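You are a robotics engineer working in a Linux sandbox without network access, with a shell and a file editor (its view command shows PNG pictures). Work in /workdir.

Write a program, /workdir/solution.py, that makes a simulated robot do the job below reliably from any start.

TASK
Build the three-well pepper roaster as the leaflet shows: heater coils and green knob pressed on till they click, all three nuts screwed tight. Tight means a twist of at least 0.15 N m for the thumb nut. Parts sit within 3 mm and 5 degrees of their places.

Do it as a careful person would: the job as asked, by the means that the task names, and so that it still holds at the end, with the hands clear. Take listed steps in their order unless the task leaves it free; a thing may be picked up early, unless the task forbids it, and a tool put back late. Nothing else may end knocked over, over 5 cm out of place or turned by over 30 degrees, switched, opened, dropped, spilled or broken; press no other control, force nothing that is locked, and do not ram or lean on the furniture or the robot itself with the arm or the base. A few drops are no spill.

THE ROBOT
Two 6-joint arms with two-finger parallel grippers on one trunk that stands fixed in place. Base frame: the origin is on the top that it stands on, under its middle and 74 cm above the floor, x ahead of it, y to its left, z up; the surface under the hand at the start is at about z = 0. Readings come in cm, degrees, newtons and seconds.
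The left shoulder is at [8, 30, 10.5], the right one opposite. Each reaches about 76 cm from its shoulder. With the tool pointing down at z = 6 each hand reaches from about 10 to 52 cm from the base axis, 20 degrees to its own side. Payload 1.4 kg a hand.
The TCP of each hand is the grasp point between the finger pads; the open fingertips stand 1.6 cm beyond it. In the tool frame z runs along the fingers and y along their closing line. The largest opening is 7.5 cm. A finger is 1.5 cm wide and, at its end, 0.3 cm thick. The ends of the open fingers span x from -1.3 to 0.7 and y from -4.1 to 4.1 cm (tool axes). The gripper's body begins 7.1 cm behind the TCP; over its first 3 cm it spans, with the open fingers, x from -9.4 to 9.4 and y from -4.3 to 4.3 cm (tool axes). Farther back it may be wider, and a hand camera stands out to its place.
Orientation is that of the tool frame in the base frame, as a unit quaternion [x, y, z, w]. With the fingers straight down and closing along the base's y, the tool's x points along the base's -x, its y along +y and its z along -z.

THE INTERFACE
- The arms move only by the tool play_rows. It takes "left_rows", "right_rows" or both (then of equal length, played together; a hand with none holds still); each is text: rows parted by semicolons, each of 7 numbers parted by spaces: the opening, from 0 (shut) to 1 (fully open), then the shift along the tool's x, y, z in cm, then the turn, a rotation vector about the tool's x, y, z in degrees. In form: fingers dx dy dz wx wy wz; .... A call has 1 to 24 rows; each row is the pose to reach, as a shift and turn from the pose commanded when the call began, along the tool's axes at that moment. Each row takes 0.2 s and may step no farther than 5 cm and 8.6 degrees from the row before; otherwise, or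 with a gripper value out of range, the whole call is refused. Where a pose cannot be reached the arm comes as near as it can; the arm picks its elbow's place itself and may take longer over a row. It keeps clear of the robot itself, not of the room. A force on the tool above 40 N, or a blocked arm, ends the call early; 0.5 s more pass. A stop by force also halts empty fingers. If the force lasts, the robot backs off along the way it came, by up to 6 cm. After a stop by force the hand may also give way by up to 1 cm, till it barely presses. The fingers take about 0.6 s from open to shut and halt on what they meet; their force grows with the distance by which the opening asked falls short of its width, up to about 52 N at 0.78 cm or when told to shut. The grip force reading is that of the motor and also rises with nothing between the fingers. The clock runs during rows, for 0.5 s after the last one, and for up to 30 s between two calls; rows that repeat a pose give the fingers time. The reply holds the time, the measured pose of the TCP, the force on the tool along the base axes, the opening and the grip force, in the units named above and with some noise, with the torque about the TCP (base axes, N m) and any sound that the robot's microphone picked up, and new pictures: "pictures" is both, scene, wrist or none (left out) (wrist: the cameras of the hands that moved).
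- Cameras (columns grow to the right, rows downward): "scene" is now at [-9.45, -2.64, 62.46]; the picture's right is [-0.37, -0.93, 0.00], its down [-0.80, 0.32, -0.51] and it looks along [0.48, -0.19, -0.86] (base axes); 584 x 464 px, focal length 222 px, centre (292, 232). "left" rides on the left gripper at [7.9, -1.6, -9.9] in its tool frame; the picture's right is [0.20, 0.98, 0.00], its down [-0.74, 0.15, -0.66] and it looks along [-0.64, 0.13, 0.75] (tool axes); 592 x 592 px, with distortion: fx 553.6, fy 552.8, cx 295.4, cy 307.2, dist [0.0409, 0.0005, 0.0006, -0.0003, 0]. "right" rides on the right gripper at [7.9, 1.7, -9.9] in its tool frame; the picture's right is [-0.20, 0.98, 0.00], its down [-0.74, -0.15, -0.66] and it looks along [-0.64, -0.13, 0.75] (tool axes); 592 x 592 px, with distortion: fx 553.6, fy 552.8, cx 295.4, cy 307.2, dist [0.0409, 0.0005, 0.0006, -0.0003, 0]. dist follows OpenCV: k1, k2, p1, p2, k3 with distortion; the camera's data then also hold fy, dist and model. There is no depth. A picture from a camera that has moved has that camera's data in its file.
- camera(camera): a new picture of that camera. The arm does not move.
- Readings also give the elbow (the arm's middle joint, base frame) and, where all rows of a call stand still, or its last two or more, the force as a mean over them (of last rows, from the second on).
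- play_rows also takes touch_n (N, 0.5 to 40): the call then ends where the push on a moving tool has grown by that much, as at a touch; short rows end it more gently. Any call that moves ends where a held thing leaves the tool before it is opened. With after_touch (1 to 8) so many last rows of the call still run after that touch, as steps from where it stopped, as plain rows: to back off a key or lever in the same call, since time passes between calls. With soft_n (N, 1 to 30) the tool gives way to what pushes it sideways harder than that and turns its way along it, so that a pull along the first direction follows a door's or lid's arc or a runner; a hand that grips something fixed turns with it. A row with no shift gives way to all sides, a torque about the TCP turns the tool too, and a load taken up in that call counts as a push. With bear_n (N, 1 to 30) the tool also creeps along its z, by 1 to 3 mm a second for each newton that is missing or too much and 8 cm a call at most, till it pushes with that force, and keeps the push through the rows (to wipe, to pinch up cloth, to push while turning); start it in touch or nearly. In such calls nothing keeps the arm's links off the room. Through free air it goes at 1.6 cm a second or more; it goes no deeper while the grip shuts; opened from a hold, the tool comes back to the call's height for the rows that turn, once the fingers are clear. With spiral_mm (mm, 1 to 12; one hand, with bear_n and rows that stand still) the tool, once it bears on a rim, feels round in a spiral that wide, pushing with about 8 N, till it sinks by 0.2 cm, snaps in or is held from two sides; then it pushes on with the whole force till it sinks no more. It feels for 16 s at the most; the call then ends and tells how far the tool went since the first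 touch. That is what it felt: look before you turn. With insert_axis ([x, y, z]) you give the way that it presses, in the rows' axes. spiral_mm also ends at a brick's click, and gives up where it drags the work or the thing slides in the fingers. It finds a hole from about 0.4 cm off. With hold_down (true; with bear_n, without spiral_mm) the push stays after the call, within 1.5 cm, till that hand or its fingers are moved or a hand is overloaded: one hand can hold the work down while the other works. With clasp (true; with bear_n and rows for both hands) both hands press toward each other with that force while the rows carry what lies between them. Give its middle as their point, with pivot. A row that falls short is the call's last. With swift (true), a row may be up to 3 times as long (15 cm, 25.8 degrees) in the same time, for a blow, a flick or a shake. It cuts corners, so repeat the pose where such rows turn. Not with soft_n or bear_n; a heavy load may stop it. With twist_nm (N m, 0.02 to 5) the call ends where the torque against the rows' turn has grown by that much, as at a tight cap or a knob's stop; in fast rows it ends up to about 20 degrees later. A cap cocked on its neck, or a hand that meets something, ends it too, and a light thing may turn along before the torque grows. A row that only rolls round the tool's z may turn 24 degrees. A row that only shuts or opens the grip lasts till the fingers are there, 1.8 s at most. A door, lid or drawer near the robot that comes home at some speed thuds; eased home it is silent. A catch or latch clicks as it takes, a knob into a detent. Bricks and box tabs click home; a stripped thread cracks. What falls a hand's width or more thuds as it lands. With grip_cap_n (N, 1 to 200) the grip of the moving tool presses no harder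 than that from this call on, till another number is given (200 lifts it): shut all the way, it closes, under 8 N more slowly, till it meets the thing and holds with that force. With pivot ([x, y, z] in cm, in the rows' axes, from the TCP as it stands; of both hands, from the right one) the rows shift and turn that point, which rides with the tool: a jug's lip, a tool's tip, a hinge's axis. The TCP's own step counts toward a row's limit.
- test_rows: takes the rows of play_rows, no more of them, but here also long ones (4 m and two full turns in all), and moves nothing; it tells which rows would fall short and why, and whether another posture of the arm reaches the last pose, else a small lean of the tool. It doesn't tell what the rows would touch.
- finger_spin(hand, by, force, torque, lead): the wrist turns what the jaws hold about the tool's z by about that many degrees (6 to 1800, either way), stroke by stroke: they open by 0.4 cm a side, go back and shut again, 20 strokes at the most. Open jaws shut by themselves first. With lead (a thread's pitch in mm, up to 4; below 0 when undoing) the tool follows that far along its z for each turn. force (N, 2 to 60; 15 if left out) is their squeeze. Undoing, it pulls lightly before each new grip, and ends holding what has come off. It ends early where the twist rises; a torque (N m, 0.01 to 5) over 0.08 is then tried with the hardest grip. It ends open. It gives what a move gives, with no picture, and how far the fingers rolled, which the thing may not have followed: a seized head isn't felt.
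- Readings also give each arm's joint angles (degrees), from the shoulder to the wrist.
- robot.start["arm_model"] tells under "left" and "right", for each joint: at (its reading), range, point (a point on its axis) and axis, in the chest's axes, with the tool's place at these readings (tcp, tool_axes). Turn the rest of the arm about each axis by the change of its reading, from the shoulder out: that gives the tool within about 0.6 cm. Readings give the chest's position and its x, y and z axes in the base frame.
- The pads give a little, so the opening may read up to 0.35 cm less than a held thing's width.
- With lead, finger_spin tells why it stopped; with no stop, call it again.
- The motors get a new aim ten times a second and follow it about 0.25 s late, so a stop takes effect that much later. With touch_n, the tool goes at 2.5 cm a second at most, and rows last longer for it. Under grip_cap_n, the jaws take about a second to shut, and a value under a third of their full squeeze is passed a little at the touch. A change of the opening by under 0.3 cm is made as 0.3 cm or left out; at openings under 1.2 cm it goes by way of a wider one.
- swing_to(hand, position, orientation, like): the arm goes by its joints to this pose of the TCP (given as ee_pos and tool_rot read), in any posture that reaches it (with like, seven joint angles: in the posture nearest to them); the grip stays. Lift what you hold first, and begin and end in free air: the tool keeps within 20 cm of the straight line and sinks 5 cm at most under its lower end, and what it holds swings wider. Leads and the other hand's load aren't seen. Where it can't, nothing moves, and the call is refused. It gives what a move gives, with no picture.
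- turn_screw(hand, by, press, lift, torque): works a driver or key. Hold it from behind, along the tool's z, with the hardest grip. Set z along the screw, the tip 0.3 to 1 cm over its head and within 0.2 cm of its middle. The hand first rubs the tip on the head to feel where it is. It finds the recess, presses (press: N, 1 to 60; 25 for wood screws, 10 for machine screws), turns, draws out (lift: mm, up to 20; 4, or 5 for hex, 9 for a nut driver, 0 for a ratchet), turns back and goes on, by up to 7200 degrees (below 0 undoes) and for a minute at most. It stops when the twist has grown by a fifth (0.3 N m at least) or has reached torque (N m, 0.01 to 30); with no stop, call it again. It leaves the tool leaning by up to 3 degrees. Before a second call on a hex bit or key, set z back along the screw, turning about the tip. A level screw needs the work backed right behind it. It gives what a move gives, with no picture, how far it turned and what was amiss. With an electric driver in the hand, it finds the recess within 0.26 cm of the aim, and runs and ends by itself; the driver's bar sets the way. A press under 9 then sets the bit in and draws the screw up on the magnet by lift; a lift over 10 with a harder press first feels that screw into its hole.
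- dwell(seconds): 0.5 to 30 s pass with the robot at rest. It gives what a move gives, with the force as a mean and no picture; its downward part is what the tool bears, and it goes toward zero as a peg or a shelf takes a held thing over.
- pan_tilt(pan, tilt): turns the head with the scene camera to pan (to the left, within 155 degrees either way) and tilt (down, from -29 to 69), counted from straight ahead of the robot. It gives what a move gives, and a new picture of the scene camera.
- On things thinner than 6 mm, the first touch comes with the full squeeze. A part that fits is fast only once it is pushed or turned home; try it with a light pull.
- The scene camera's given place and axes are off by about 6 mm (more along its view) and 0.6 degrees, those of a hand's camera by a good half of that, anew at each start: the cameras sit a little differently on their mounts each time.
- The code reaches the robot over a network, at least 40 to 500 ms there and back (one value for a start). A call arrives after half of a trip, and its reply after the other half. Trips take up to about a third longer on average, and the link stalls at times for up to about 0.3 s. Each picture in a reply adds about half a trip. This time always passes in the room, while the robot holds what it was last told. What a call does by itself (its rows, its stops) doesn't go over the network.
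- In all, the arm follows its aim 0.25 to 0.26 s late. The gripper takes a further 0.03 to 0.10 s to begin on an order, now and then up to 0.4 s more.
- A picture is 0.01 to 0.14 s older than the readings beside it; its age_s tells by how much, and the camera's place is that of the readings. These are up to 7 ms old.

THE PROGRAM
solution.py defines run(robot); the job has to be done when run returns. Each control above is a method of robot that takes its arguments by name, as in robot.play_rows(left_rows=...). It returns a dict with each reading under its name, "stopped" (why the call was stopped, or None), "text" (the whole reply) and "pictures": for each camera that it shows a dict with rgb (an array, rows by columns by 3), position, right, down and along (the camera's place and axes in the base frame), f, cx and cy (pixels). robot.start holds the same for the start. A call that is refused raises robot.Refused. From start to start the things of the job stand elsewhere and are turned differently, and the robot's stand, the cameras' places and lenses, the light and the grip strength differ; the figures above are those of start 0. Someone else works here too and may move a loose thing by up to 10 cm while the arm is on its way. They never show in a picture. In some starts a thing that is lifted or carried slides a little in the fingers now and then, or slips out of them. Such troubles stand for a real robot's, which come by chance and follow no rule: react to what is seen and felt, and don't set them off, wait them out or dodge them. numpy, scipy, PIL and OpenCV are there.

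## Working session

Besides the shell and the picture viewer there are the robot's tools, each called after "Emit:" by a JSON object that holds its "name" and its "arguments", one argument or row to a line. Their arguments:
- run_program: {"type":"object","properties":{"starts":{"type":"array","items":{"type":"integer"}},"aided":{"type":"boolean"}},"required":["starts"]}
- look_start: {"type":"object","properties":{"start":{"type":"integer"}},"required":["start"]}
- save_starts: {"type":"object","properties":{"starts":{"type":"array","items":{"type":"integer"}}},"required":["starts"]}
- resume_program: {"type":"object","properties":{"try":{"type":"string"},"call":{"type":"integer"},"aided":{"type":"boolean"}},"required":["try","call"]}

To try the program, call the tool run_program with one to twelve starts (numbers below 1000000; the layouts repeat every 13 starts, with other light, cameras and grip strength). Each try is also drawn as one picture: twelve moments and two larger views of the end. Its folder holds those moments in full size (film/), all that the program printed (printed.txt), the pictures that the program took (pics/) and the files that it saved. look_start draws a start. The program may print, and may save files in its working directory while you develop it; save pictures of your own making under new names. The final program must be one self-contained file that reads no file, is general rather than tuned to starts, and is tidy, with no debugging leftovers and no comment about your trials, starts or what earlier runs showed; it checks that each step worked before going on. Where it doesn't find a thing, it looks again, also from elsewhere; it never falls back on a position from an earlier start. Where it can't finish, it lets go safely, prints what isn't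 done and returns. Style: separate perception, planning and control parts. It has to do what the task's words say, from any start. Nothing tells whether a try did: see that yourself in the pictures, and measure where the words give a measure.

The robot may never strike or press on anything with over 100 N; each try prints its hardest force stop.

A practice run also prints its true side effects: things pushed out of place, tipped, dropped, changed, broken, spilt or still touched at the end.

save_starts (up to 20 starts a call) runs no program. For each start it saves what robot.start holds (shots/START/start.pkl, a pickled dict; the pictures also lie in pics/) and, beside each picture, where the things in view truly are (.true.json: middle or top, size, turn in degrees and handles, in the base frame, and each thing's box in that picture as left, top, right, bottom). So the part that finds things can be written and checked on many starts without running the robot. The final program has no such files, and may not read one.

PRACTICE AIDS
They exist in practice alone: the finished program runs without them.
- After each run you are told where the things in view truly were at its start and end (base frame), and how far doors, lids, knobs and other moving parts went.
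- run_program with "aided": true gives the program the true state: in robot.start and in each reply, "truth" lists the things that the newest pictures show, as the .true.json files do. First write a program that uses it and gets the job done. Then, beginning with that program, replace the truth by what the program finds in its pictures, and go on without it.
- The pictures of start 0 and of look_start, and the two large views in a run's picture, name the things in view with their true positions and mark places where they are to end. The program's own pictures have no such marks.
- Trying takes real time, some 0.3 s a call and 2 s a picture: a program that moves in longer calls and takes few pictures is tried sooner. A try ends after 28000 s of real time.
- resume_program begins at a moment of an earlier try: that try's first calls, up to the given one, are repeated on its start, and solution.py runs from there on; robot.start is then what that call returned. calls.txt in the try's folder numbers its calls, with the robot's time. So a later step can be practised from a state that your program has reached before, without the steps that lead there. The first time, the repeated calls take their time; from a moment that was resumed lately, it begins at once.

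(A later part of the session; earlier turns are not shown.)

```bash
cd /workdir/dev; ls; wc -l p[0-9]_*.py; cat p0_head.py p1_shapes.py p2_robot.py
```

```text
ba.py
col.py
dbg.py
dv.py
e1.py
e2.py
e3.py
e4.py
e5.py
e6.py
g1.py
g2.py
g3.py
g4.py
g4b.py
g5.py
g6.py
g7.py
g8.py
g8a.py
geo.py
kin0.py
lib0.py
mk.sh
mont.py
old
p0_head.py
p1_shapes.py
p2_robot.py
p3_vision.py
p4_fit.py
p5_world.py
p6_plan.py
p7_control.py
p8_job.py
t1.py
t2.py
t3.py
vis0.py
x1.py
  116 p0_head.py
   60 p1_shapes.py
  123 p2_robot.py
  231 p3_vision.py
  136 p4_fit.py
  225 p5_world.py
  186 p6_plan.py
  143 p7_control.py
   35 p8_job.py
 1255 total
"""Assembles the three-well pepper roaster with two arms.

Layout: geometry helpers, the parts' shapes, perception, planning, control, the job.
Lengths are in cm, angles in degrees, poses are 4 x 4 matrices in the robot's base frame.
"""
import cv2
import numpy as np
from scipy import ndimage
from scipy.linalg import block_diag
from scipy.spatial.distance import cdist
from scipy.spatial.transform import Rotation

# ======================================================================================
# Geometry helpers
# ======================================================================================
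UP, ORIGIN = np.array([0.0, 0.0, 1.0]), np.zeros(3)


def turn(vector):
    """Rotation matrix of a rotation vector in degrees."""
    return cv2.Rodrigues(np.radians(np.asarray(vector, float)))[0]


def turn_vector(matrix):
    return Rotation.from_matrix(matrix).as_rotvec(degrees=True)


def about_x(angle):
    c, s = np.cos(np.radians(angle)), np.sin(np.radians(angle))
    return np.array([[1, 0, 0], [0, c, -s], [0, s, c]])


def about_y(angle):
    c, s = np.cos(np.radians(angle)), np.sin(np.radians(angle))
    return np.array([[c, 0, s], [0, 1, 0], [-s, 0, c]])


def about_z(angle):
    c, s = np.cos(np.radians(angle)), np.sin(np.radians(angle))
    return np.array([[c, -s, 0], [s, c, 0], [0, 0, 1]])


def pose(position=(0, 0, 0), rotation=None):
    result = np.eye(4)
    result[:3, 3] = position
    if rotation is not None:
        result[:3, :3] = rotation
    return result


def inverse(frame):
    return pose(-frame[:3, :3].T @ frame[:3, 3], frame[:3, :3].T)


def carry(frame, points):
    return np.asarray(points, float) @ frame[:3, :3].T + frame[:3, 3]


def shifted(frame, shift):
    return pose(frame[:3, 3] + shift, frame[:3, :3])


def twist_motion(twist, pivot):
    """Rigid motion of a twist (shift, rotation vector) taken about a pivot."""
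    rotation = turn(twist[3:])
    return pose(pivot + twist[:3] - rotation @ pivot, rotation)


def motion_twist(motion, pivot):
    return np.r_[carry(motion, pivot) - pivot, turn_vector(motion[:3, :3])]


def frame_twists(frame, pivot):
    """Matrix that takes a twist in a frame's own axes to a twist about the pivot in the outer axes."""
    rotation = frame[:3, :3]
    lever = np.radians(np.cross(rotation.T, pivot - frame[:3, 3])).T
    return np.block([[rotation, lever], [np.zeros((3, 3)), rotation]])


def spread_of(shift, angle):
    """Square root of a pose's covariance from its standard deviations along and about the axes."""
    return np.diag(np.maximum(np.r_[np.broadcast_to(shift, 3), np.broadcast_to(angle, 3)], 1e-3))


def unit(vector):
    vector = np.asarray(vector, float)
    return vector / np.maximum(np.linalg.norm(vector, axis=-1, keepdims=True), 1e-9)


def direction(angle):
    return np.array([np.cos(np.radians(angle)), np.sin(np.radians(angle)), 0.0])


def bearing(vector):
    return float(np.degrees(np.arctan2(vector[1], vector[0])))


def wrapped(angle, period=360.0):
    return (angle + period / 2) % period - period / 2


def lean(frame):
    """Angle between a frame's z axis and the vertical."""
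    return float(np.degrees(np.arccos(np.clip(frame[2, 2], -1, 1))))


def aligning(source, target):
    """Smallest rotation that takes one direction into another."""
    axis = np.cross(source, target)
    return turn(unit(axis) * np.degrees(np.arctan2(np.linalg.norm(axis), np.dot(source, target))))


def flat_distance(a, b):
    return float(np.hypot(a[0] - b[0], a[1] - b[1]))


# ======================================================================================
# The parts: each is a stack of upright cylinders with holes, its origin under its middle
# ======================================================================================
(UNKNOWN, MAT, BLACK, PLINTH, BRASS, STEEL, CLAY, CLAY_INSIDE, COIL_RIM, COIL_SIDE, COIL_INSIDE,
 ENAMEL, ENAMEL_RIM, PLATE_FACE, RED, GREEN, BRASS_SIDE, SHADE, LID_FACE) = range(19)
LOOKS = np.array([(0, 0, 0), (88, 112, 134), (42, 42, 44), (180, 172, 160), (140, 102, 30), (130, 130, 130),
                  (180, 100, 62), (100, 55, 36), (200, 196, 188), (140, 138, 132), (135, 131, 124),
                  (150, 144, 120), (200, 194, 165), (160, 154, 148), (150, 40, 38), (35, 95, 50), (85, 72, 28),
                  (50, 48, 46), (170, 166, 162)], float)
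SHINY = np.isin(np.arange(len(LOOKS)), (UNKNOWN, STEEL))
MAT_REACH = 56.0


class Solid:
    """An upright cylinder. `looks` are the materials of its faces, its side and its holes' walls."""

    def __init__(self, radius, foot, top, looks, at=(0.0, 0.0), bore=None, holes=(), outlined=True):
        self.x, self.y = at[0], at[1]
        self.radius, self.foot, self.top, self.outlined = radius, foot, top, outlined
        self.looks = (looks,) * 3 if np.isscalar(looks) else looks
        self.holes = list(holes) + ([(self.x, self.y, bore)] if bore else [])


class Body:
    def __init__(self, solids, frame):
        self.solids, self.frame = solids, frame
        self.radius = max(np.hypot(solid.x, solid.y) + solid.radius for solid in solids)
        self.height = max(solid.top for solid in solids)

    @property
    def place(self):
        return self.frame[:3, 3]


FLOOR, ROD_TOP = 3.2, 15.6
RINGS = [4.6 * direction(angle) for angle in (0, 120, 240)]
RODS = [7.0 * direction(angle) for angle in (60, 180, 300)]
SHAFT = 11.5 * direction(180)
SHAPES = {
    "base": [Solid(9.38, 0.48, 2.4, BLACK), Solid(8.62, 2.4, 2.92, PLINTH), Solid(8.42, 2.92, FLOOR, PLINTH),
             Solid(2.3, 0.0, 2.2, BLACK, at=SHAFT, outlined=False), Solid(0.3, 2.2, 3.35, STEEL, at=SHAFT)]
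    + [Solid(3.85, FLOOR, 3.85, BRASS, at=ring, bore=3.6) for ring in RINGS]
    + [Solid(0.29, FLOOR, ROD_TOP, STEEL, at=rod) for rod in RODS],
    "shell": [Solid(9.03, 0.0, 11.2, (ENAMEL_RIM, ENAMEL, ENAMEL), bore=8.7)]
    + [Solid(9.04, stripe, stripe + 0.46, RED, bore=8.98) for stripe in (1.45, 9.36)],
    "plate": [Solid(9.3, 0.0, 0.3, (PLATE_FACE, SHADE, SHADE),
                    holes=[(*ring[:2], 3.1) for ring in RINGS] + [(*rod[:2], 0.4) for rod in RODS]),
              Solid(0.7, 0.3, 2.8, BLACK)],
    "well": [Solid(2.98, 0.3, 11.2, (CLAY, CLAY, CLAY_INSIDE), bore=2.51),
             Solid(2.7, 0.0, 1.0, CLAY_INSIDE, outlined=False)],
    "coil": [Solid(3.5, 0.0, 7.4, (COIL_RIM, COIL_SIDE, COIL_INSIDE), bore=3.22)],
    "lid": [Solid(2.3, 0.0, 0.6, SHADE, outlined=False), Solid(3.05, 0.6, 1.0, LID_FACE), Solid(0.9, 1.0, 3.2, RED)],
    "nut": [Solid(1.12, 0.0, 1.4, (BRASS, BRASS_SIDE, SHADE), bore=0.35)],
    "knob": [Solid(1.35, 0.0, 1.8, GREEN)],
}
COUNTS = {"base": 1, "shell": 1, "plate": 1, "well": 3, "coil": 3, "lid": 3, "nut": 3, "knob": 1}
PERIOD = {"base": 360, "plate": 120}
WEIGHT = {"shell": 2.0, "plate": 1.0, "well": 1.0, "coil": 1.0, "lid": 0.2, "nut": 0.2, "knob": 0.1}


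# ======================================================================================
# The robot: the arms' kinematics and their bulk
# ======================================================================================
SHOULDER = {"left": np.array([6.0, 30.0, 10.49]), "right": np.array([6.0, -30.0, 10.49])}
MIRROR, OTHER = {"left": -1.0, "right": 1.0}, {"left": "right", "right": "left"}
PARKED = np.array([0.0, -50.0, 100.0, 60.0, 90.0, 0.0])
JOINT_LOW = np.array([-148.0, -88.0, 2.0, -88.0, 2.0, -118.0])
JOINT_HIGH = np.array([173.0, 118.0, 175.0, 88.0, 178.0, 118.0])
SHOULDER_OUT, UPPER_ARM, FOREARM, FOREARM_BEND = 2.0, 26.403, 25.221, 13.751
WRIST, HAND, TCP_OFFSET = 7.4, 16.625, 4.4
FINGERS_DOWN = np.diag([-1.0, 1.0, -1.0])


def hand_rotation(heading, pitch=0.0, roll=0.0):
    """Fingers down, leaning by `pitch` toward `heading`, then rolled about their own axis."""
    return about_z(heading) @ about_y(-pitch) @ FINGERS_DOWN @ about_z(roll)


def linkage(side, joints):
    """The tool's pose, and a point on and the axis of each joint."""
    sign = MIRROR[side]
    swing = about_z(sign * joints[0])
    across = swing[:, 1]
    shoulder = SHOULDER[side] + SHOULDER_OUT * swing[:, 0]
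    elbow = shoulder + UPPER_ARM * (swing @ about_y(joints[1]))[:, 2]
    wrist = elbow + FOREARM * (swing @ about_y(joints[1] + joints[2] - FOREARM_BEND))[:, 2]
    bent = swing @ about_y(joints[1] + joints[2] + joints[3] - 180)
    hub = wrist - WRIST * bent[:, 2]
    tool = bent @ about_x(sign * (90 - joints[4])) @ FINGERS_DOWN @ about_z(sign * joints[5])
    points = np.array([SHOULDER[side], shoulder, elbow, wrist, hub, hub])
    axes = np.array([sign * UP, across, across, across, -sign * bent[:, 0], sign * tool[:, 2]])
    return pose(hub + HAND * tool[:, 2] + TCP_OFFSET * tool[:, 0], tool), points, axes


def tool_pose(side, joints):
    return linkage(side, joints)[0]


def joints_for(side, tool):
    """Joint angles for a pose of the tool, or None where the arm is too short."""
    sign, fingers = MIRROR[side], tool[:3, 2]
    hub = tool[:3, 3] - HAND * fingers - TCP_OFFSET * tool[:3, 0] - SHOULDER[side]
    heading = bearing(hub)
    out, across = direction(heading), direction(heading + 90)
    pitch = np.arctan2(fingers @ out, -fingers[2])
    wrist = np.array([hub @ out - SHOULDER_OUT - WRIST * np.sin(pitch), hub[2] + WRIST * np.cos(pitch)])
    span = np.linalg.norm(wrist)
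    elbow = (UPPER_ARM ** 2 + FOREARM ** 2 - span ** 2) / (2 * UPPER_ARM * FOREARM)
    if abs(elbow) > 1:
        return None
    inner = np.arccos(np.clip((UPPER_ARM ** 2 + span ** 2 - FOREARM ** 2) / (2 * UPPER_ARM * span), -1, 1))
    second = np.degrees(np.arctan2(wrist[0], wrist[1]) - inner)
    third = 180 - np.degrees(np.arccos(elbow)) + FOREARM_BEND
    aside = np.degrees(np.arcsin(np.clip(fingers @ across, -1, 1)))
    rest = (about_z(heading) @ about_y(-np.degrees(pitch)) @ about_x(aside) @ FINGERS_DOWN).T @ tool[:3, :3]
    return np.array([sign * heading, second, third, 180 - np.degrees(pitch) - second - third,
                     90 - sign * aside, sign * bearing(rest[:, 0])])


def joint_room(joints):
    """Degrees to the nearest joint limit."""
    return -90.0 if joints is None else float(np.minimum(joints - JOINT_LOW, JOINT_HIGH - joints).min())


def joint_twists(side, joints, pivot):
    """Twist about the pivot for one degree of each joint, as columns."""
    _, points, axes = linkage(side, joints)
    return np.vstack([np.radians(np.cross(axes, pivot - points)).T, axes.T])


def weight_torques(side, joints):
    """What the arm's own weight puts on each joint, in N m."""
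    tool, points, axes = linkage(side, joints)
    masses = [(1.5, (points[1] + points[2]) / 2, 2), (1.0, (points[2] + points[3]) / 2, 3), (0.5, points[3], 3),
              (0.4, points[4], 4), (0.9, carry(tool, (-3, 0, -11)), 6)]
    torques = np.zeros(6)
    for mass, middle, borne in masses:
        lever = middle - points[:borne]
        torques[:borne] += 0.0981 * mass * (lever[:, 0] * axes[:borne, 1] - lever[:, 1] * axes[:borne, 0])
    return torques


STIFFNESS = np.radians([80.0, 80.0, 80.0, 10.0, 10.0, 10.0])
FRICTION = np.array([0.33, 0.7, 0.85, 0.9, 0.8, 0.7])
WIDEST, TIP = 7.5, 1.6
# A finger's cross sections in the tool frame: z, front x, back x, inner and outer y beyond half the gap.
FINGER = np.array([(1.6, 0.6, -0.54, -0.06, 0.19), (0.6, 0.58, -1.7, 0.0, 0.42), (-0.6, 0.53, -2.71, 0.06, 0.62),
                   (-2.6, 0.54, -4.48, 0.19, 1.41), (-4.8, 0.6, -9.0, 0.31, 2.27), (-6.3, 0.6, -9.9, 0.38, 2.83)])
HOUSING = np.array([(-6.35, 0.9, -10.0, -4.0, 4.0), (-8.5, 0.9, -10.0, -4.0, 4.0)])
CAMERA_CASE = np.array([(0.0, 2.0, -2.0, -2.0, 2.0), (-2.6, 2.0, -2.0, -2.0, 2.0)])
CAMERA_MOUNT = {"left": pose((7.89, -1.66, -9.93), turn((-34.41, -27.98, 74.76))),
                "right": pose((7.89, 1.66, -9.93), turn((-29.49, -36.2, 96.85)))}
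POLE = (np.array([-1.0, 0.0, 3.0]), np.array([-12.0, 0.0, 60.0]), 4.0)
FEET = ([Body([Solid(4.8, 0, 4.0, UNKNOWN)], pose(POLE[0] * (1, 1, 0)))]
        + [Body([Solid(4.6, 0, 13.5, UNKNOWN)] + [Solid(4.0, 0, 0.8, UNKNOWN, at=(0, y)) for y in (-6.5, 6.5)],
                pose(shoulder * (1, 1, 0))) for shoulder in SHOULDER.values()])


def corners(sections):
    """The four corners of each cross section, as (section, corner, xyz)."""
    return sections[:, [[1, 3, 0], [2, 3, 0], [2, 4, 0], [1, 4, 0]]]


def finger_blocks(gap):
    one = corners(FINGER) + (0, gap / 2, 0)
    return [one, one * (1, -1, 1)]


def hand_blocks(side, gap):
    return finger_blocks(gap) + [corners(HOUSING), carry(CAMERA_MOUNT[side], corners(CAMERA_CASE))]


def arm_capsules(side, joints):
    """The links behind the gripper, each as two ends and a radius."""
    tool, points, axes = linkage(side, joints)
    _, shoulder, elbow, wrist, hub, _ = points
    outward = -axes[4] * MIRROR[side]
    knee = elbow + 0.238 * np.cross(wrist - elbow, axes[2]) + 0.056 * (wrist - elbow)
    return [(shoulder, elbow, 4.2), (elbow, knee, 5.4), (knee, wrist, 4.0), (wrist, wrist + 6 * outward, 3.6),
            (hub + 4 * outward, hub + 8 * outward, 3.4), (hub, carry(tool, (-TCP_OFFSET, 0, -10.5)), 3.3),
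            (carry(tool, (-1, 0, -12)), carry(tool @ CAMERA_MOUNT[side], (0, 0, -3)), 1.6)]
```

```bash
cd /workdir/dev; cat p3_vision.py p4_fit.py
```

```text
# ======================================================================================
# Perception: cameras, and fitting the parts' outlines to the pictures
# ======================================================================================
OPPONENT = np.array([[0.25, 0.35, 0.15], [1.0, -1.0, 0.0], [0.5, 0.5, -1.0]])


class View:
    """One picture with its camera. `frame` has the picture's right, down and along as axes."""

    def __init__(self, picture):
        axes = np.array([picture["right"], picture["down"], picture["along"]], float).T
        left, _, right = np.linalg.svd(axes)
        self.frame = pose(picture["position"], left @ right)
        self.focal = np.array([picture["f"], picture.get("fy", picture["f"])], float)
        self.centre = np.array([picture["cx"], picture["cy"]], float)
        self.bend = np.array(picture.get("dist", np.zeros(5)), float)
        self.rgb = np.asarray(picture["rgb"], np.float32)
        self.hidden = np.zeros(self.rgb.shape[:2], bool)
        self.camera = self.colour = None

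    def mat_gain(self):
        """The gains that give the blue mat its usual colour, or None with too little of it in view."""
        red, green, blue = self.rgb[::3, ::3].reshape(-1, 3).T
        mat = (blue > 1.25 * red) & (green > 1.08 * red) & (blue > 1.05 * green) & (blue > 70)
        if mat.mean() < 0.08:
            return None
        mat &= blue >= np.median(blue[mat])
        return LOOKS[MAT] / [np.median(channel[mat]) for channel in (red, green, blue)]

    def balance(self, gain):
        self.rgb = self.rgb * np.asarray(gain, np.float32)
        self.colour = cv2.GaussianBlur(self.rgb, (0, 0), 0.7) @ OPPONENT.T.astype(np.float32)

    @property
    def eye(self):
        return self.frame[:3, 3]

    def depth(self, points):
        return (np.asarray(points, float) - self.eye) @ self.frame[:3, 2]

    def project(self, points):
        local = (np.asarray(points, float) - self.eye) @ self.frame[:3, :3]
        flat = local[..., :2] / np.maximum(local[..., 2:], 0.5)
        square = np.minimum((flat ** 2).sum(-1, keepdims=True), 2.0)
        return flat * (1 + self.bend[0] * square + self.bend[1] * square ** 2) * self.focal + self.centre

    def rays(self, pixels):
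        bent = (np.asarray(pixels, float) - self.centre) / self.focal
        flat = bent
        for _ in range(3):
            square = (flat ** 2).sum(-1, keepdims=True)
            flat = bent / (1 + self.bend[0] * square + self.bend[1] * square ** 2)
        return unit(np.concatenate([flat, np.ones_like(flat[..., :1])], -1)) @ self.frame[:3, :3].T

    def on_level(self, pixels, height):
        rays = self.rays(pixels)
        return self.eye + rays * (height - self.eye[2]) / np.minimum(rays[..., 2:], -1e-3)

    def shows(self, pixels, border=4):
        """Which of these pixels lie in the picture and are not covered by the robot."""
        rows, columns = self.hidden.shape
        inside = ((pixels > border) & (pixels < np.array([columns, rows]) - 1 - border)).all(-1)
        index = np.where(inside[..., None], np.round(pixels), 0).astype(int)
        return inside & ~self.hidden[index[..., 1], index[..., 0]]

    def covers(self, body):
        """Whether a fair share of a body lies in the picture."""
        middle = carry(body.frame, UP * body.height / 2)
        margin = 0.6 * max(body.radius, body.height / 2) * self.focal / max(self.depth(middle), 1)
        return self.depth(middle) > 2 and (np.abs(self.project(middle) - self.centre) < self.centre + margin).all()

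    def silhouette(self, blocks=(), capsules=()):
        """The pixels that these blocks (rows of cross sections) and capsules cover."""
        mask = np.zeros(self.hidden.shape, np.uint8)
        for block in blocks:
            for piece in zip(block, block[1:]):
                piece = np.vstack(piece)
                if self.depth(piece).min() > 1:
                    cv2.fillConvexPoly(mask, cv2.convexHull(np.int32(16 * self.project(piece))), 1, shift=4)
        for start, end, radius in capsules:
            middles = np.linspace(start, end, 2 + int(3 * np.linalg.norm(end - start) / radius))
            for middle, depth in zip(middles, self.depth(middles)):
                if depth > radius:
                    size = self.focal[0] * radius * np.linalg.norm(middle - self.eye) / depth ** 2
                    cv2.circle(mask, tuple(int(v) for v in self.project(middle)), int(size), 1, -1)
        return mask

    def sample(self, image, pixels):
        pixels = pixels.astype(np.float32)
        return cv2.remap(image, pixels[..., 0], pixels[..., 1], cv2.INTER_LINEAR, borderMode=cv2.BORDER_REPLICATE)


def _inside_cylinder(origin, rays, x, y, radius):
    """Where rays enter and leave an endless upright cylinder."""
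    ox, oy = origin[0] - x, origin[1] - y
    a = rays[:, 0] ** 2 + rays[:, 1] ** 2 + 1e-12
    b = ox * rays[:, 0] + oy * rays[:, 1]
    square = b * b - a * (ox * ox + oy * oy - radius * radius)
    root = np.sqrt(np.maximum(square, 0))
    return np.where(square > 0, (-b - root) / a, np.inf), np.where(square > 0, (-b + root) / a, -np.inf)


def cast(eye, rays, bodies):
    """Distance and material of what each ray meets first."""
    distance = np.where(rays[:, 2] < -1e-3, -eye[2] / np.minimum(rays[:, 2], -1e-3), 1e3)
    ground = eye + rays * distance[:, None]
    material = np.where((rays[:, 2] < -1e-3) & (ground[:, 0] < MAT_REACH), MAT, UNKNOWN)
    distance = distance + 3.0
    for body in bodies:
        origin = carry(inverse(body.frame), eye)
        local = rays @ body.frame[:3, :3]
        slope = np.where(np.abs(local[:, 2]) < 1e-9, 1e-9, local[:, 2])
        for solid in body.solids:
            enter, leave = _inside_cylinder(origin, local, solid.x, solid.y, solid.radius)
            low, high = (solid.foot - origin[2]) / slope, (solid.top - origin[2]) / slope
            face = np.minimum(low, high)
            hit, last = np.maximum(enter, face), np.minimum(leave, np.maximum(low, high))
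            look = np.where(enter > face, solid.looks[1], solid.looks[0])
            for x, y, radius in solid.holes:
                enter, leave = _inside_cylinder(origin, local, x, y, radius)
                through = (enter < hit) & (hit < leave)
                hit, look = np.where(through, leave, hit), np.where(through, solid.looks[2], look)
            nearer = (hit < last) & (hit > 0) & (hit < distance)
            distance, material = np.where(nearer, hit, distance), np.where(nearer, look, material)
    return distance, material


def _outline_points(view, body, spacing):
    """Points and tangents along a body's rims and silhouettes, about `spacing` pixels apart."""
    origin = carry(inverse(body.frame), view.eye)
    points, tangents = [], []
    for solid in body.solids:
        if not solid.outlined:
            continue
        offset = origin - [solid.x, solid.y, (solid.foot + solid.top) / 2]
        step = spacing * max(np.linalg.norm(offset) - solid.radius / 2, 4.0) / view.focal[0]
        circles = [(solid.x, solid.y, solid.radius + 0.002)] + [(x, y, r - 0.002) for x, y, r in solid.holes]
        for x, y, radius in circles:
            angles = np.linspace(0, 2 * np.pi, max(10, int(2 * np.pi * radius / step)), endpoint=False)
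            for height in (solid.foot + 0.002, solid.top + 0.002):
                points.append(np.c_[x + radius * np.cos(angles), y + radius * np.sin(angles), 0 * angles + height])
                tangents.append(np.c_[-np.sin(angles), np.cos(angles), 0 * angles])
        away = np.hypot(offset[0], offset[1])
        if away > solid.radius * 1.05:
            count = max(1, int((solid.top - solid.foot) / step))
            heights = solid.foot + (np.arange(count) + 0.5) / count * (solid.top - solid.foot)
            for side in (-1, 1):
                angle = np.arctan2(offset[1], offset[0]) + side * np.arccos(solid.radius / away)
                foot = np.array([solid.x, solid.y]) + (solid.radius + 0.002) * np.array([np.cos(angle), np.sin(angle)])
                points.append(np.c_[np.tile(foot, (count, 1)), heights])
                tangents.append(np.tile(UP, (count, 1)))
    return carry(body.frame, np.vstack(points)), np.vstack(tangents) @ body.frame[:3, :3].T


class Outline:
    """The edges that something should show in a view, with the change of colour across each."""

    def __init__(self, view, points, normals, contrast, unsure):
        self.view, self.points, self.normals, self.unsure = view, points, normals, unsure
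        self.pixels, self.contrast = view.project(points), unit(contrast)
        self.expected = np.where(unsure, 30.0, np.linalg.norm(contrast, axis=1))

    def __len__(self):
        return len(self.points)

    def strength(self, change):
        """How well changes of colour (edge, position, channel) agree with the expected ones."""
        along = (change * self.contrast[:, None]).sum(-1)
        size = np.linalg.norm(change, axis=-1)
        agreeing = np.maximum(along, 0) ** 3 / (size ** 2 + 1e-6)
        return np.where(self.unsure[:, None], 0.6 * size, agreeing)

    def search(self, reach):
        """Offset along each normal to the best edge in the picture, and a weight for it."""
        steps = np.arange(-reach - 1.5, reach + 1.6, 0.5)
        spots = self.pixels[:, None] + steps[None, :, None] * self.normals[:, None]
        along = np.c_[self.normals[:, 1], -self.normals[:, 0]][:, None]
        colours = sum(self.view.sample(self.view.colour, spots + k * along) for k in (-1.5, 0, 1.5)) / 3
        strength = self.strength(colours[:, 4:] - colours[:, :-4]) * self.view.shows(spots[:, 2:-2], 1)
        steps = steps[2:-2]
        peak = (strength[:, 1:-1] >= strength[:, :-2]) & (strength[:, 1:-1] > strength[:, 2:])
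        merit = np.tanh(strength[:, 1:-1] / (0.25 * self.expected[:, None] + 5))
        best = np.argmax(peak * merit * np.exp(-0.5 * (steps[1:-1] / (0.8 * reach)) ** 2), axis=1)
        index = np.arange(len(best))
        before, at, after = (strength[index, best + k] for k in range(3))
        offset = steps[best + 1] + 0.25 * (before - after) / np.minimum(before - 2 * at + after, -1e-6)
        weight = peak[index, best] * np.clip((at - 3.0) / (0.12 * self.expected + 4), 0, 1)
        return np.where(weight > 0, offset, 0.0), weight * np.where(self.unsure, 0.5, 1.0)

    def slopes(self, pivot):
        """Pixels that each edge moves along its normal for each component of a twist about the pivot."""
        pull = np.stack([((self.view.project(self.points + 0.01 * axis) - self.pixels) * self.normals).sum(1)
                         for axis in np.eye(3)], 1) / 0.01
        return np.c_[pull, np.radians(np.cross(self.points - pivot, pull))]


def _normals(view, points, tangents):
    along = unit(view.project(points + 0.01 * tangents) - view.project(points))
    return np.c_[-along[:, 1], along[:, 0]]


def body_outline(view, body, others, spacing, beyond=False):
    """The edges of a body that the others leave in view; with `beyond`, also those just out of sight."""
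    points, tangents = _outline_points(view, body, spacing)
    pixels = view.project(points)
    keep = (np.abs(pixels - view.centre) < view.centre + 60).all(-1) if beyond else view.shows(pixels)
    keep &= view.depth(points) > 2
    points, pixels, normals = points[keep], pixels[keep], _normals(view, points[keep], tangents[keep])
    rays = np.vstack([unit(points - view.eye), view.rays(pixels - 1.2 * normals), view.rays(pixels + 1.2 * normals)])
    distance, material = (found.reshape(3, -1) for found in cast(view.eye, rays, [body] + others))
    contrast = (LOOKS[material[2]] - LOOKS[material[1]]) @ OPPONENT.T
    unsure = SHINY[material[1]] | SHINY[material[2]]
    keep = ((distance[0] > np.linalg.norm(points - view.eye, axis=1) - 0.06) & (material[1] != material[2])
            & (unsure | (np.linalg.norm(contrast, axis=1) > 14)))
    return Outline(view, points[keep], normals[keep], contrast[keep], unsure[keep])


def finger_outline(view, blocks, spacing):
    """The silhouette of the dark fingers' ends."""
    edges = [(block[level, k], block[level + 1, k]) for block in blocks for level in range(3) for k in range(4)]
    edges += [(block[0, k], block[0, k - 1]) for block in blocks for k in range(4)]
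    counts = [1 + int(40 * np.linalg.norm(end - start) / spacing) for start, end in edges]
    points = np.vstack([np.linspace(*edge, count + 2)[1:-1] for edge, count in zip(edges, counts)])
    normals = _normals(view, points, np.repeat([unit(end - start) for start, end in edges], counts, axis=0))
    mask, pixels = view.silhouette(blocks).astype(np.float32), view.project(points)
    step = (view.sample(mask, (pixels - 2.5 * normals)[None]) - view.sample(mask, (pixels + 2.5 * normals)[None]))[0]
    keep = (np.abs(step) > 0.8) & view.shows(pixels)
    contrast = step[keep, None] * ((LOOKS[MAT] - LOOKS[BLACK]) @ OPPONENT.T * (1, 0.5, 0.5))
    return Outline(view, points[keep], normals[keep], contrast, np.zeros(keep.sum(), bool))


EDGE_NOISE = 2.0


class Fit:
    """Result of laying an outline on a picture: the twist found, its covariance, and the share of edges seen."""

    def __init__(self, twist, spread, share=0.0, count=0.0, merit=-1e3):
        self.twist, self.spread, self.share, self.count, self.merit = twist, spread, share, count, merit


def _first_guesses(outline, pivot, root, count=3):
    """Slides the outline over the picture, the three ways in which it is least certain, and keeps the best twists."""
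    if len(outline) < 8:
        return [np.zeros(6)]
    view, pick = outline.view, np.linspace(0, len(outline) - 1, min(len(outline), 200)).astype(int)
    points, pixels = outline.points[pick], outline.pixels[pick]
    flow = 100 * np.stack([view.project(carry(twist_motion(0.01 * column, pivot), points)) - pixels
                           for column in root.T], -1)
    _, sizes, ways = np.linalg.svd(flow.reshape(-1, 6) / np.sqrt(len(pick)), full_matrices=False)
    if sizes[0] < 2.5:
        return [np.zeros(6)]
    axes = [np.linspace(-2.6, 2.6, 2 * min(int(2.6 * size / 3.0), most) + 1) if size > 2 else np.zeros(1)
            for size, most in zip(sizes, (24, 24, 2))]
    grid = np.stack(np.meshgrid(*axes, indexing="ij"), -1)
    draws = grid.reshape(-1, 3) @ ways[:3]
    spots = pixels[:, None] + (flow @ draws.T).transpose(0, 2, 1)
    soft = cv2.GaussianBlur(view.colour, (0, 0), 1.6)
    step = 2.8 * outline.normals[pick][:, None]
    change = view.sample(soft, spots + step) - view.sample(soft, spots - step)
    outline.contrast, outline.unsure = outline.contrast[pick], outline.unsure[pick]
    merit = np.tanh(outline.strength(change) / (0.4 * outline.expected[pick, None] + 6)) - 0.15
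    merit = (merit * view.shows(spots) * np.where(outline.unsure, 0.4, 1.0)[:, None]).sum(0).reshape(grid.shape[:3])
    merit = ndimage.gaussian_filter(merit, (0.6, 0.6, 0)) * np.exp(-0.03 * (grid ** 2).sum(-1))
    peaks = np.flatnonzero(merit == ndimage.maximum_filter(merit, 3))
    peaks = peaks[np.argsort(-merit.ravel()[peaks])][:count]
    return [root @ draws[k] for k in peaks if merit.ravel()[k] >= 0.6 * merit.max()] or [np.zeros(6)]


def _refine(sketch, pivot, spread, twist, reaches):
    """Gauss-Newton steps that draw the outline onto the picture's edges, against the prior."""
    prior = np.linalg.inv(spread)
    for reach in reaches:
        outline = sketch(twist_motion(twist, pivot), 1.0 if reach < 4 else 1.4, False)
        if not len(outline):
            return Fit(twist, spread)
        offsets, weights = outline.search(reach)
        slopes, step = outline.slopes(pivot + twist[:3]), np.zeros(6)
        for scale in np.geomspace(reach, max(0.3 * reach, 0.8), 5):
            trust = weights / (1 + ((offsets - slopes @ step) / scale) ** 2) ** 2 / (EDGE_NOISE * max(scale, 1.0)) ** 2
            normal = slopes.T @ (trust[:, None] * slopes) + prior
            step = np.linalg.solve(normal, slopes.T @ (trust * offsets) - prior @ twist)
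        twist = np.r_[twist[:3] + step[:3], turn_vector(turn(step[3:]) @ turn(twist[3:]))]
    due = np.where(outline.unsure, 0.5, 1.0).sum()
    seen = (weights * np.exp(-0.5 * ((offsets - slopes @ step) / 1.2) ** 2)).sum()
    return Fit(twist, np.linalg.inv(normal), seen / due, seen, seen - 0.25 * due - 0.5 * twist @ prior @ twist)


def fit_outline(sketch, pivot, spread):
    """The twist about the pivot that lays `sketch(motion, coarseness, beyond)` best on its picture."""
    starts = _first_guesses(sketch(np.eye(4), 1.2, True), pivot, np.linalg.cholesky(spread))
    best = max((_refine(sketch, pivot, spread, start, (8, 5, 4, 3)) for start in starts), key=lambda fit: fit.merit)
    return _refine(sketch, pivot, spread, best.twist, (3, 2.5))


# ======================================================================================
# Perception: searching a picture for a part that stands anywhere on the table
# ======================================================================================
TABLE_X, TABLE_Y = (1.0, 55.0), (-85.0, 62.0)
UNSEEN = 0.3


def _tone(rgb):
    """Two measures of hue and one of brightness."""
    logs = np.log(rgb + 10.0)
    return np.stack([logs[..., 0] - logs[..., 1], logs[..., 2] - logs[..., 1], logs[..., 1]], -1)


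def likeness(tones, material):
    """How much each pixel looks like a material, from 0 to 1."""
    tone = _tone(LOOKS[material])
    tolerance = np.r_[0.09 + 0.25 * np.abs(tone[:2]), 0.5]
    return np.exp(-0.5 * (((tones - tone) / tolerance) ** 2).sum(-1)).astype(np.float32)


def _probes(kind, elevation, yaw):
    """Points on and just beside a part, with their materials, as seen from its +x side."""
    body = Body(SHAPES[kind], pose(rotation=about_z(yaw)))
    middle, axes = UP * body.height / 2, about_y(-elevation)
    steps = np.linspace(-1.25, 1.25, 25) * np.hypot(body.radius, body.height / 2)
    targets = middle + (steps[:, None, None] * axes[:, 1] + steps[None, :, None] * axes[:, 2]).reshape(-1, 3)
    eye = middle + 50 * axes[:, 0]
    distance, material = cast(eye, unit(targets - eye), [body])
    on_body = (material != MAT) & (material != UNKNOWN)
    square = on_body.reshape(25, 25)
    beside = (ndimage.binary_dilation(square, iterations=2) & ~ndimage.binary_dilation(square)).ravel()
    beside |= (ndimage.binary_fill_holes(square) & ~square).ravel()
    points = np.where(on_body[:, None], eye + unit(targets - eye) * distance[:, None], targets)
    groups = [(look, points[material == look]) for look in set(material[on_body]) if not SHINY[look]]
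    groups = [(look, found) for look, found in groups if len(found) >= 0.04 * on_body.sum()] + [(MAT, points[beside])]
    return [(look, found[np.linspace(0, len(found) - 1, min(len(found), 30)).astype(int)]) for look, found in groups]


def likely_poses(view, kind, free, count):
    """Poses on the table at which the picture has this kind's colours, best first, each with its score."""
    body = Body(SHAPES[kind], np.eye(4))
    step = np.clip(body.radius / 4.5, 0.3, 1.3)
    grid = np.stack(np.meshgrid(np.arange(*TABLE_X, step), np.arange(*TABLE_Y, step), [0.0], indexing="ij"), -1)[:, :, 0]
    middles = grid + UP * body.height / 2
    sight = unit(view.eye - middles)
    usable = (view.depth(middles) > 5) & (np.abs(view.project(middles) - view.centre) < view.centre).all(-1) & free(grid)
    elevations = np.round(np.degrees(np.arcsin(sight[..., 2])) / 12) * 12
    tones, maps = _tone(cv2.GaussianBlur(view.rgb, (0, 0), 0.8)), {}
    scores, yaws = np.zeros(usable.shape), np.zeros(usable.shape)
    for elevation in np.unique(elevations[usable]):
        cells = usable & (elevations == elevation)
        toward = unit(sight[cells] * (1, 1, 0))
        axes = np.stack([toward, np.cross(UP, toward), np.broadcast_to(UP, toward.shape)], 1)
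        for yaw in np.arange(0, PERIOD.get(kind, 20), 20):
            logs, weights = 0.0, 0.0
            for look, points in _probes(kind, elevation, yaw):
                if look not in maps:
                    maps[look] = np.pad(np.where(view.hidden, UNSEEN, likeness(tones, look)), 1, constant_values=UNSEEN)
                pixels = view.project(grid[cells][:, None] + points @ axes) + 1.5
                pixels = np.clip(pixels, 0, np.array(maps[look].shape[::-1]) - 1).astype(int)
                seen = maps[look][pixels[..., 1], pixels[..., 0]]
                weight = np.sqrt(len(points))
                logs, weights = logs + weight * np.log(seen.mean(1) + 0.02), weights + weight
            score = np.exp(logs / weights)
            yaws[cells] = np.where(score > scores[cells], yaw + np.degrees(np.arctan2(toward[:, 1], toward[:, 0])),
                                   yaws[cells])
            scores[cells] = np.maximum(score, scores[cells])
    peaks = np.argwhere((scores == ndimage.maximum_filter(scores, 7)) & (scores > 0.35))
    peaks = sorted(map(tuple, peaks), key=lambda peak: -scores[peak])[:count]
    return [(pose(grid[peak], about_z(yaws[peak])), scores[peak]) for peak in peaks]
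```

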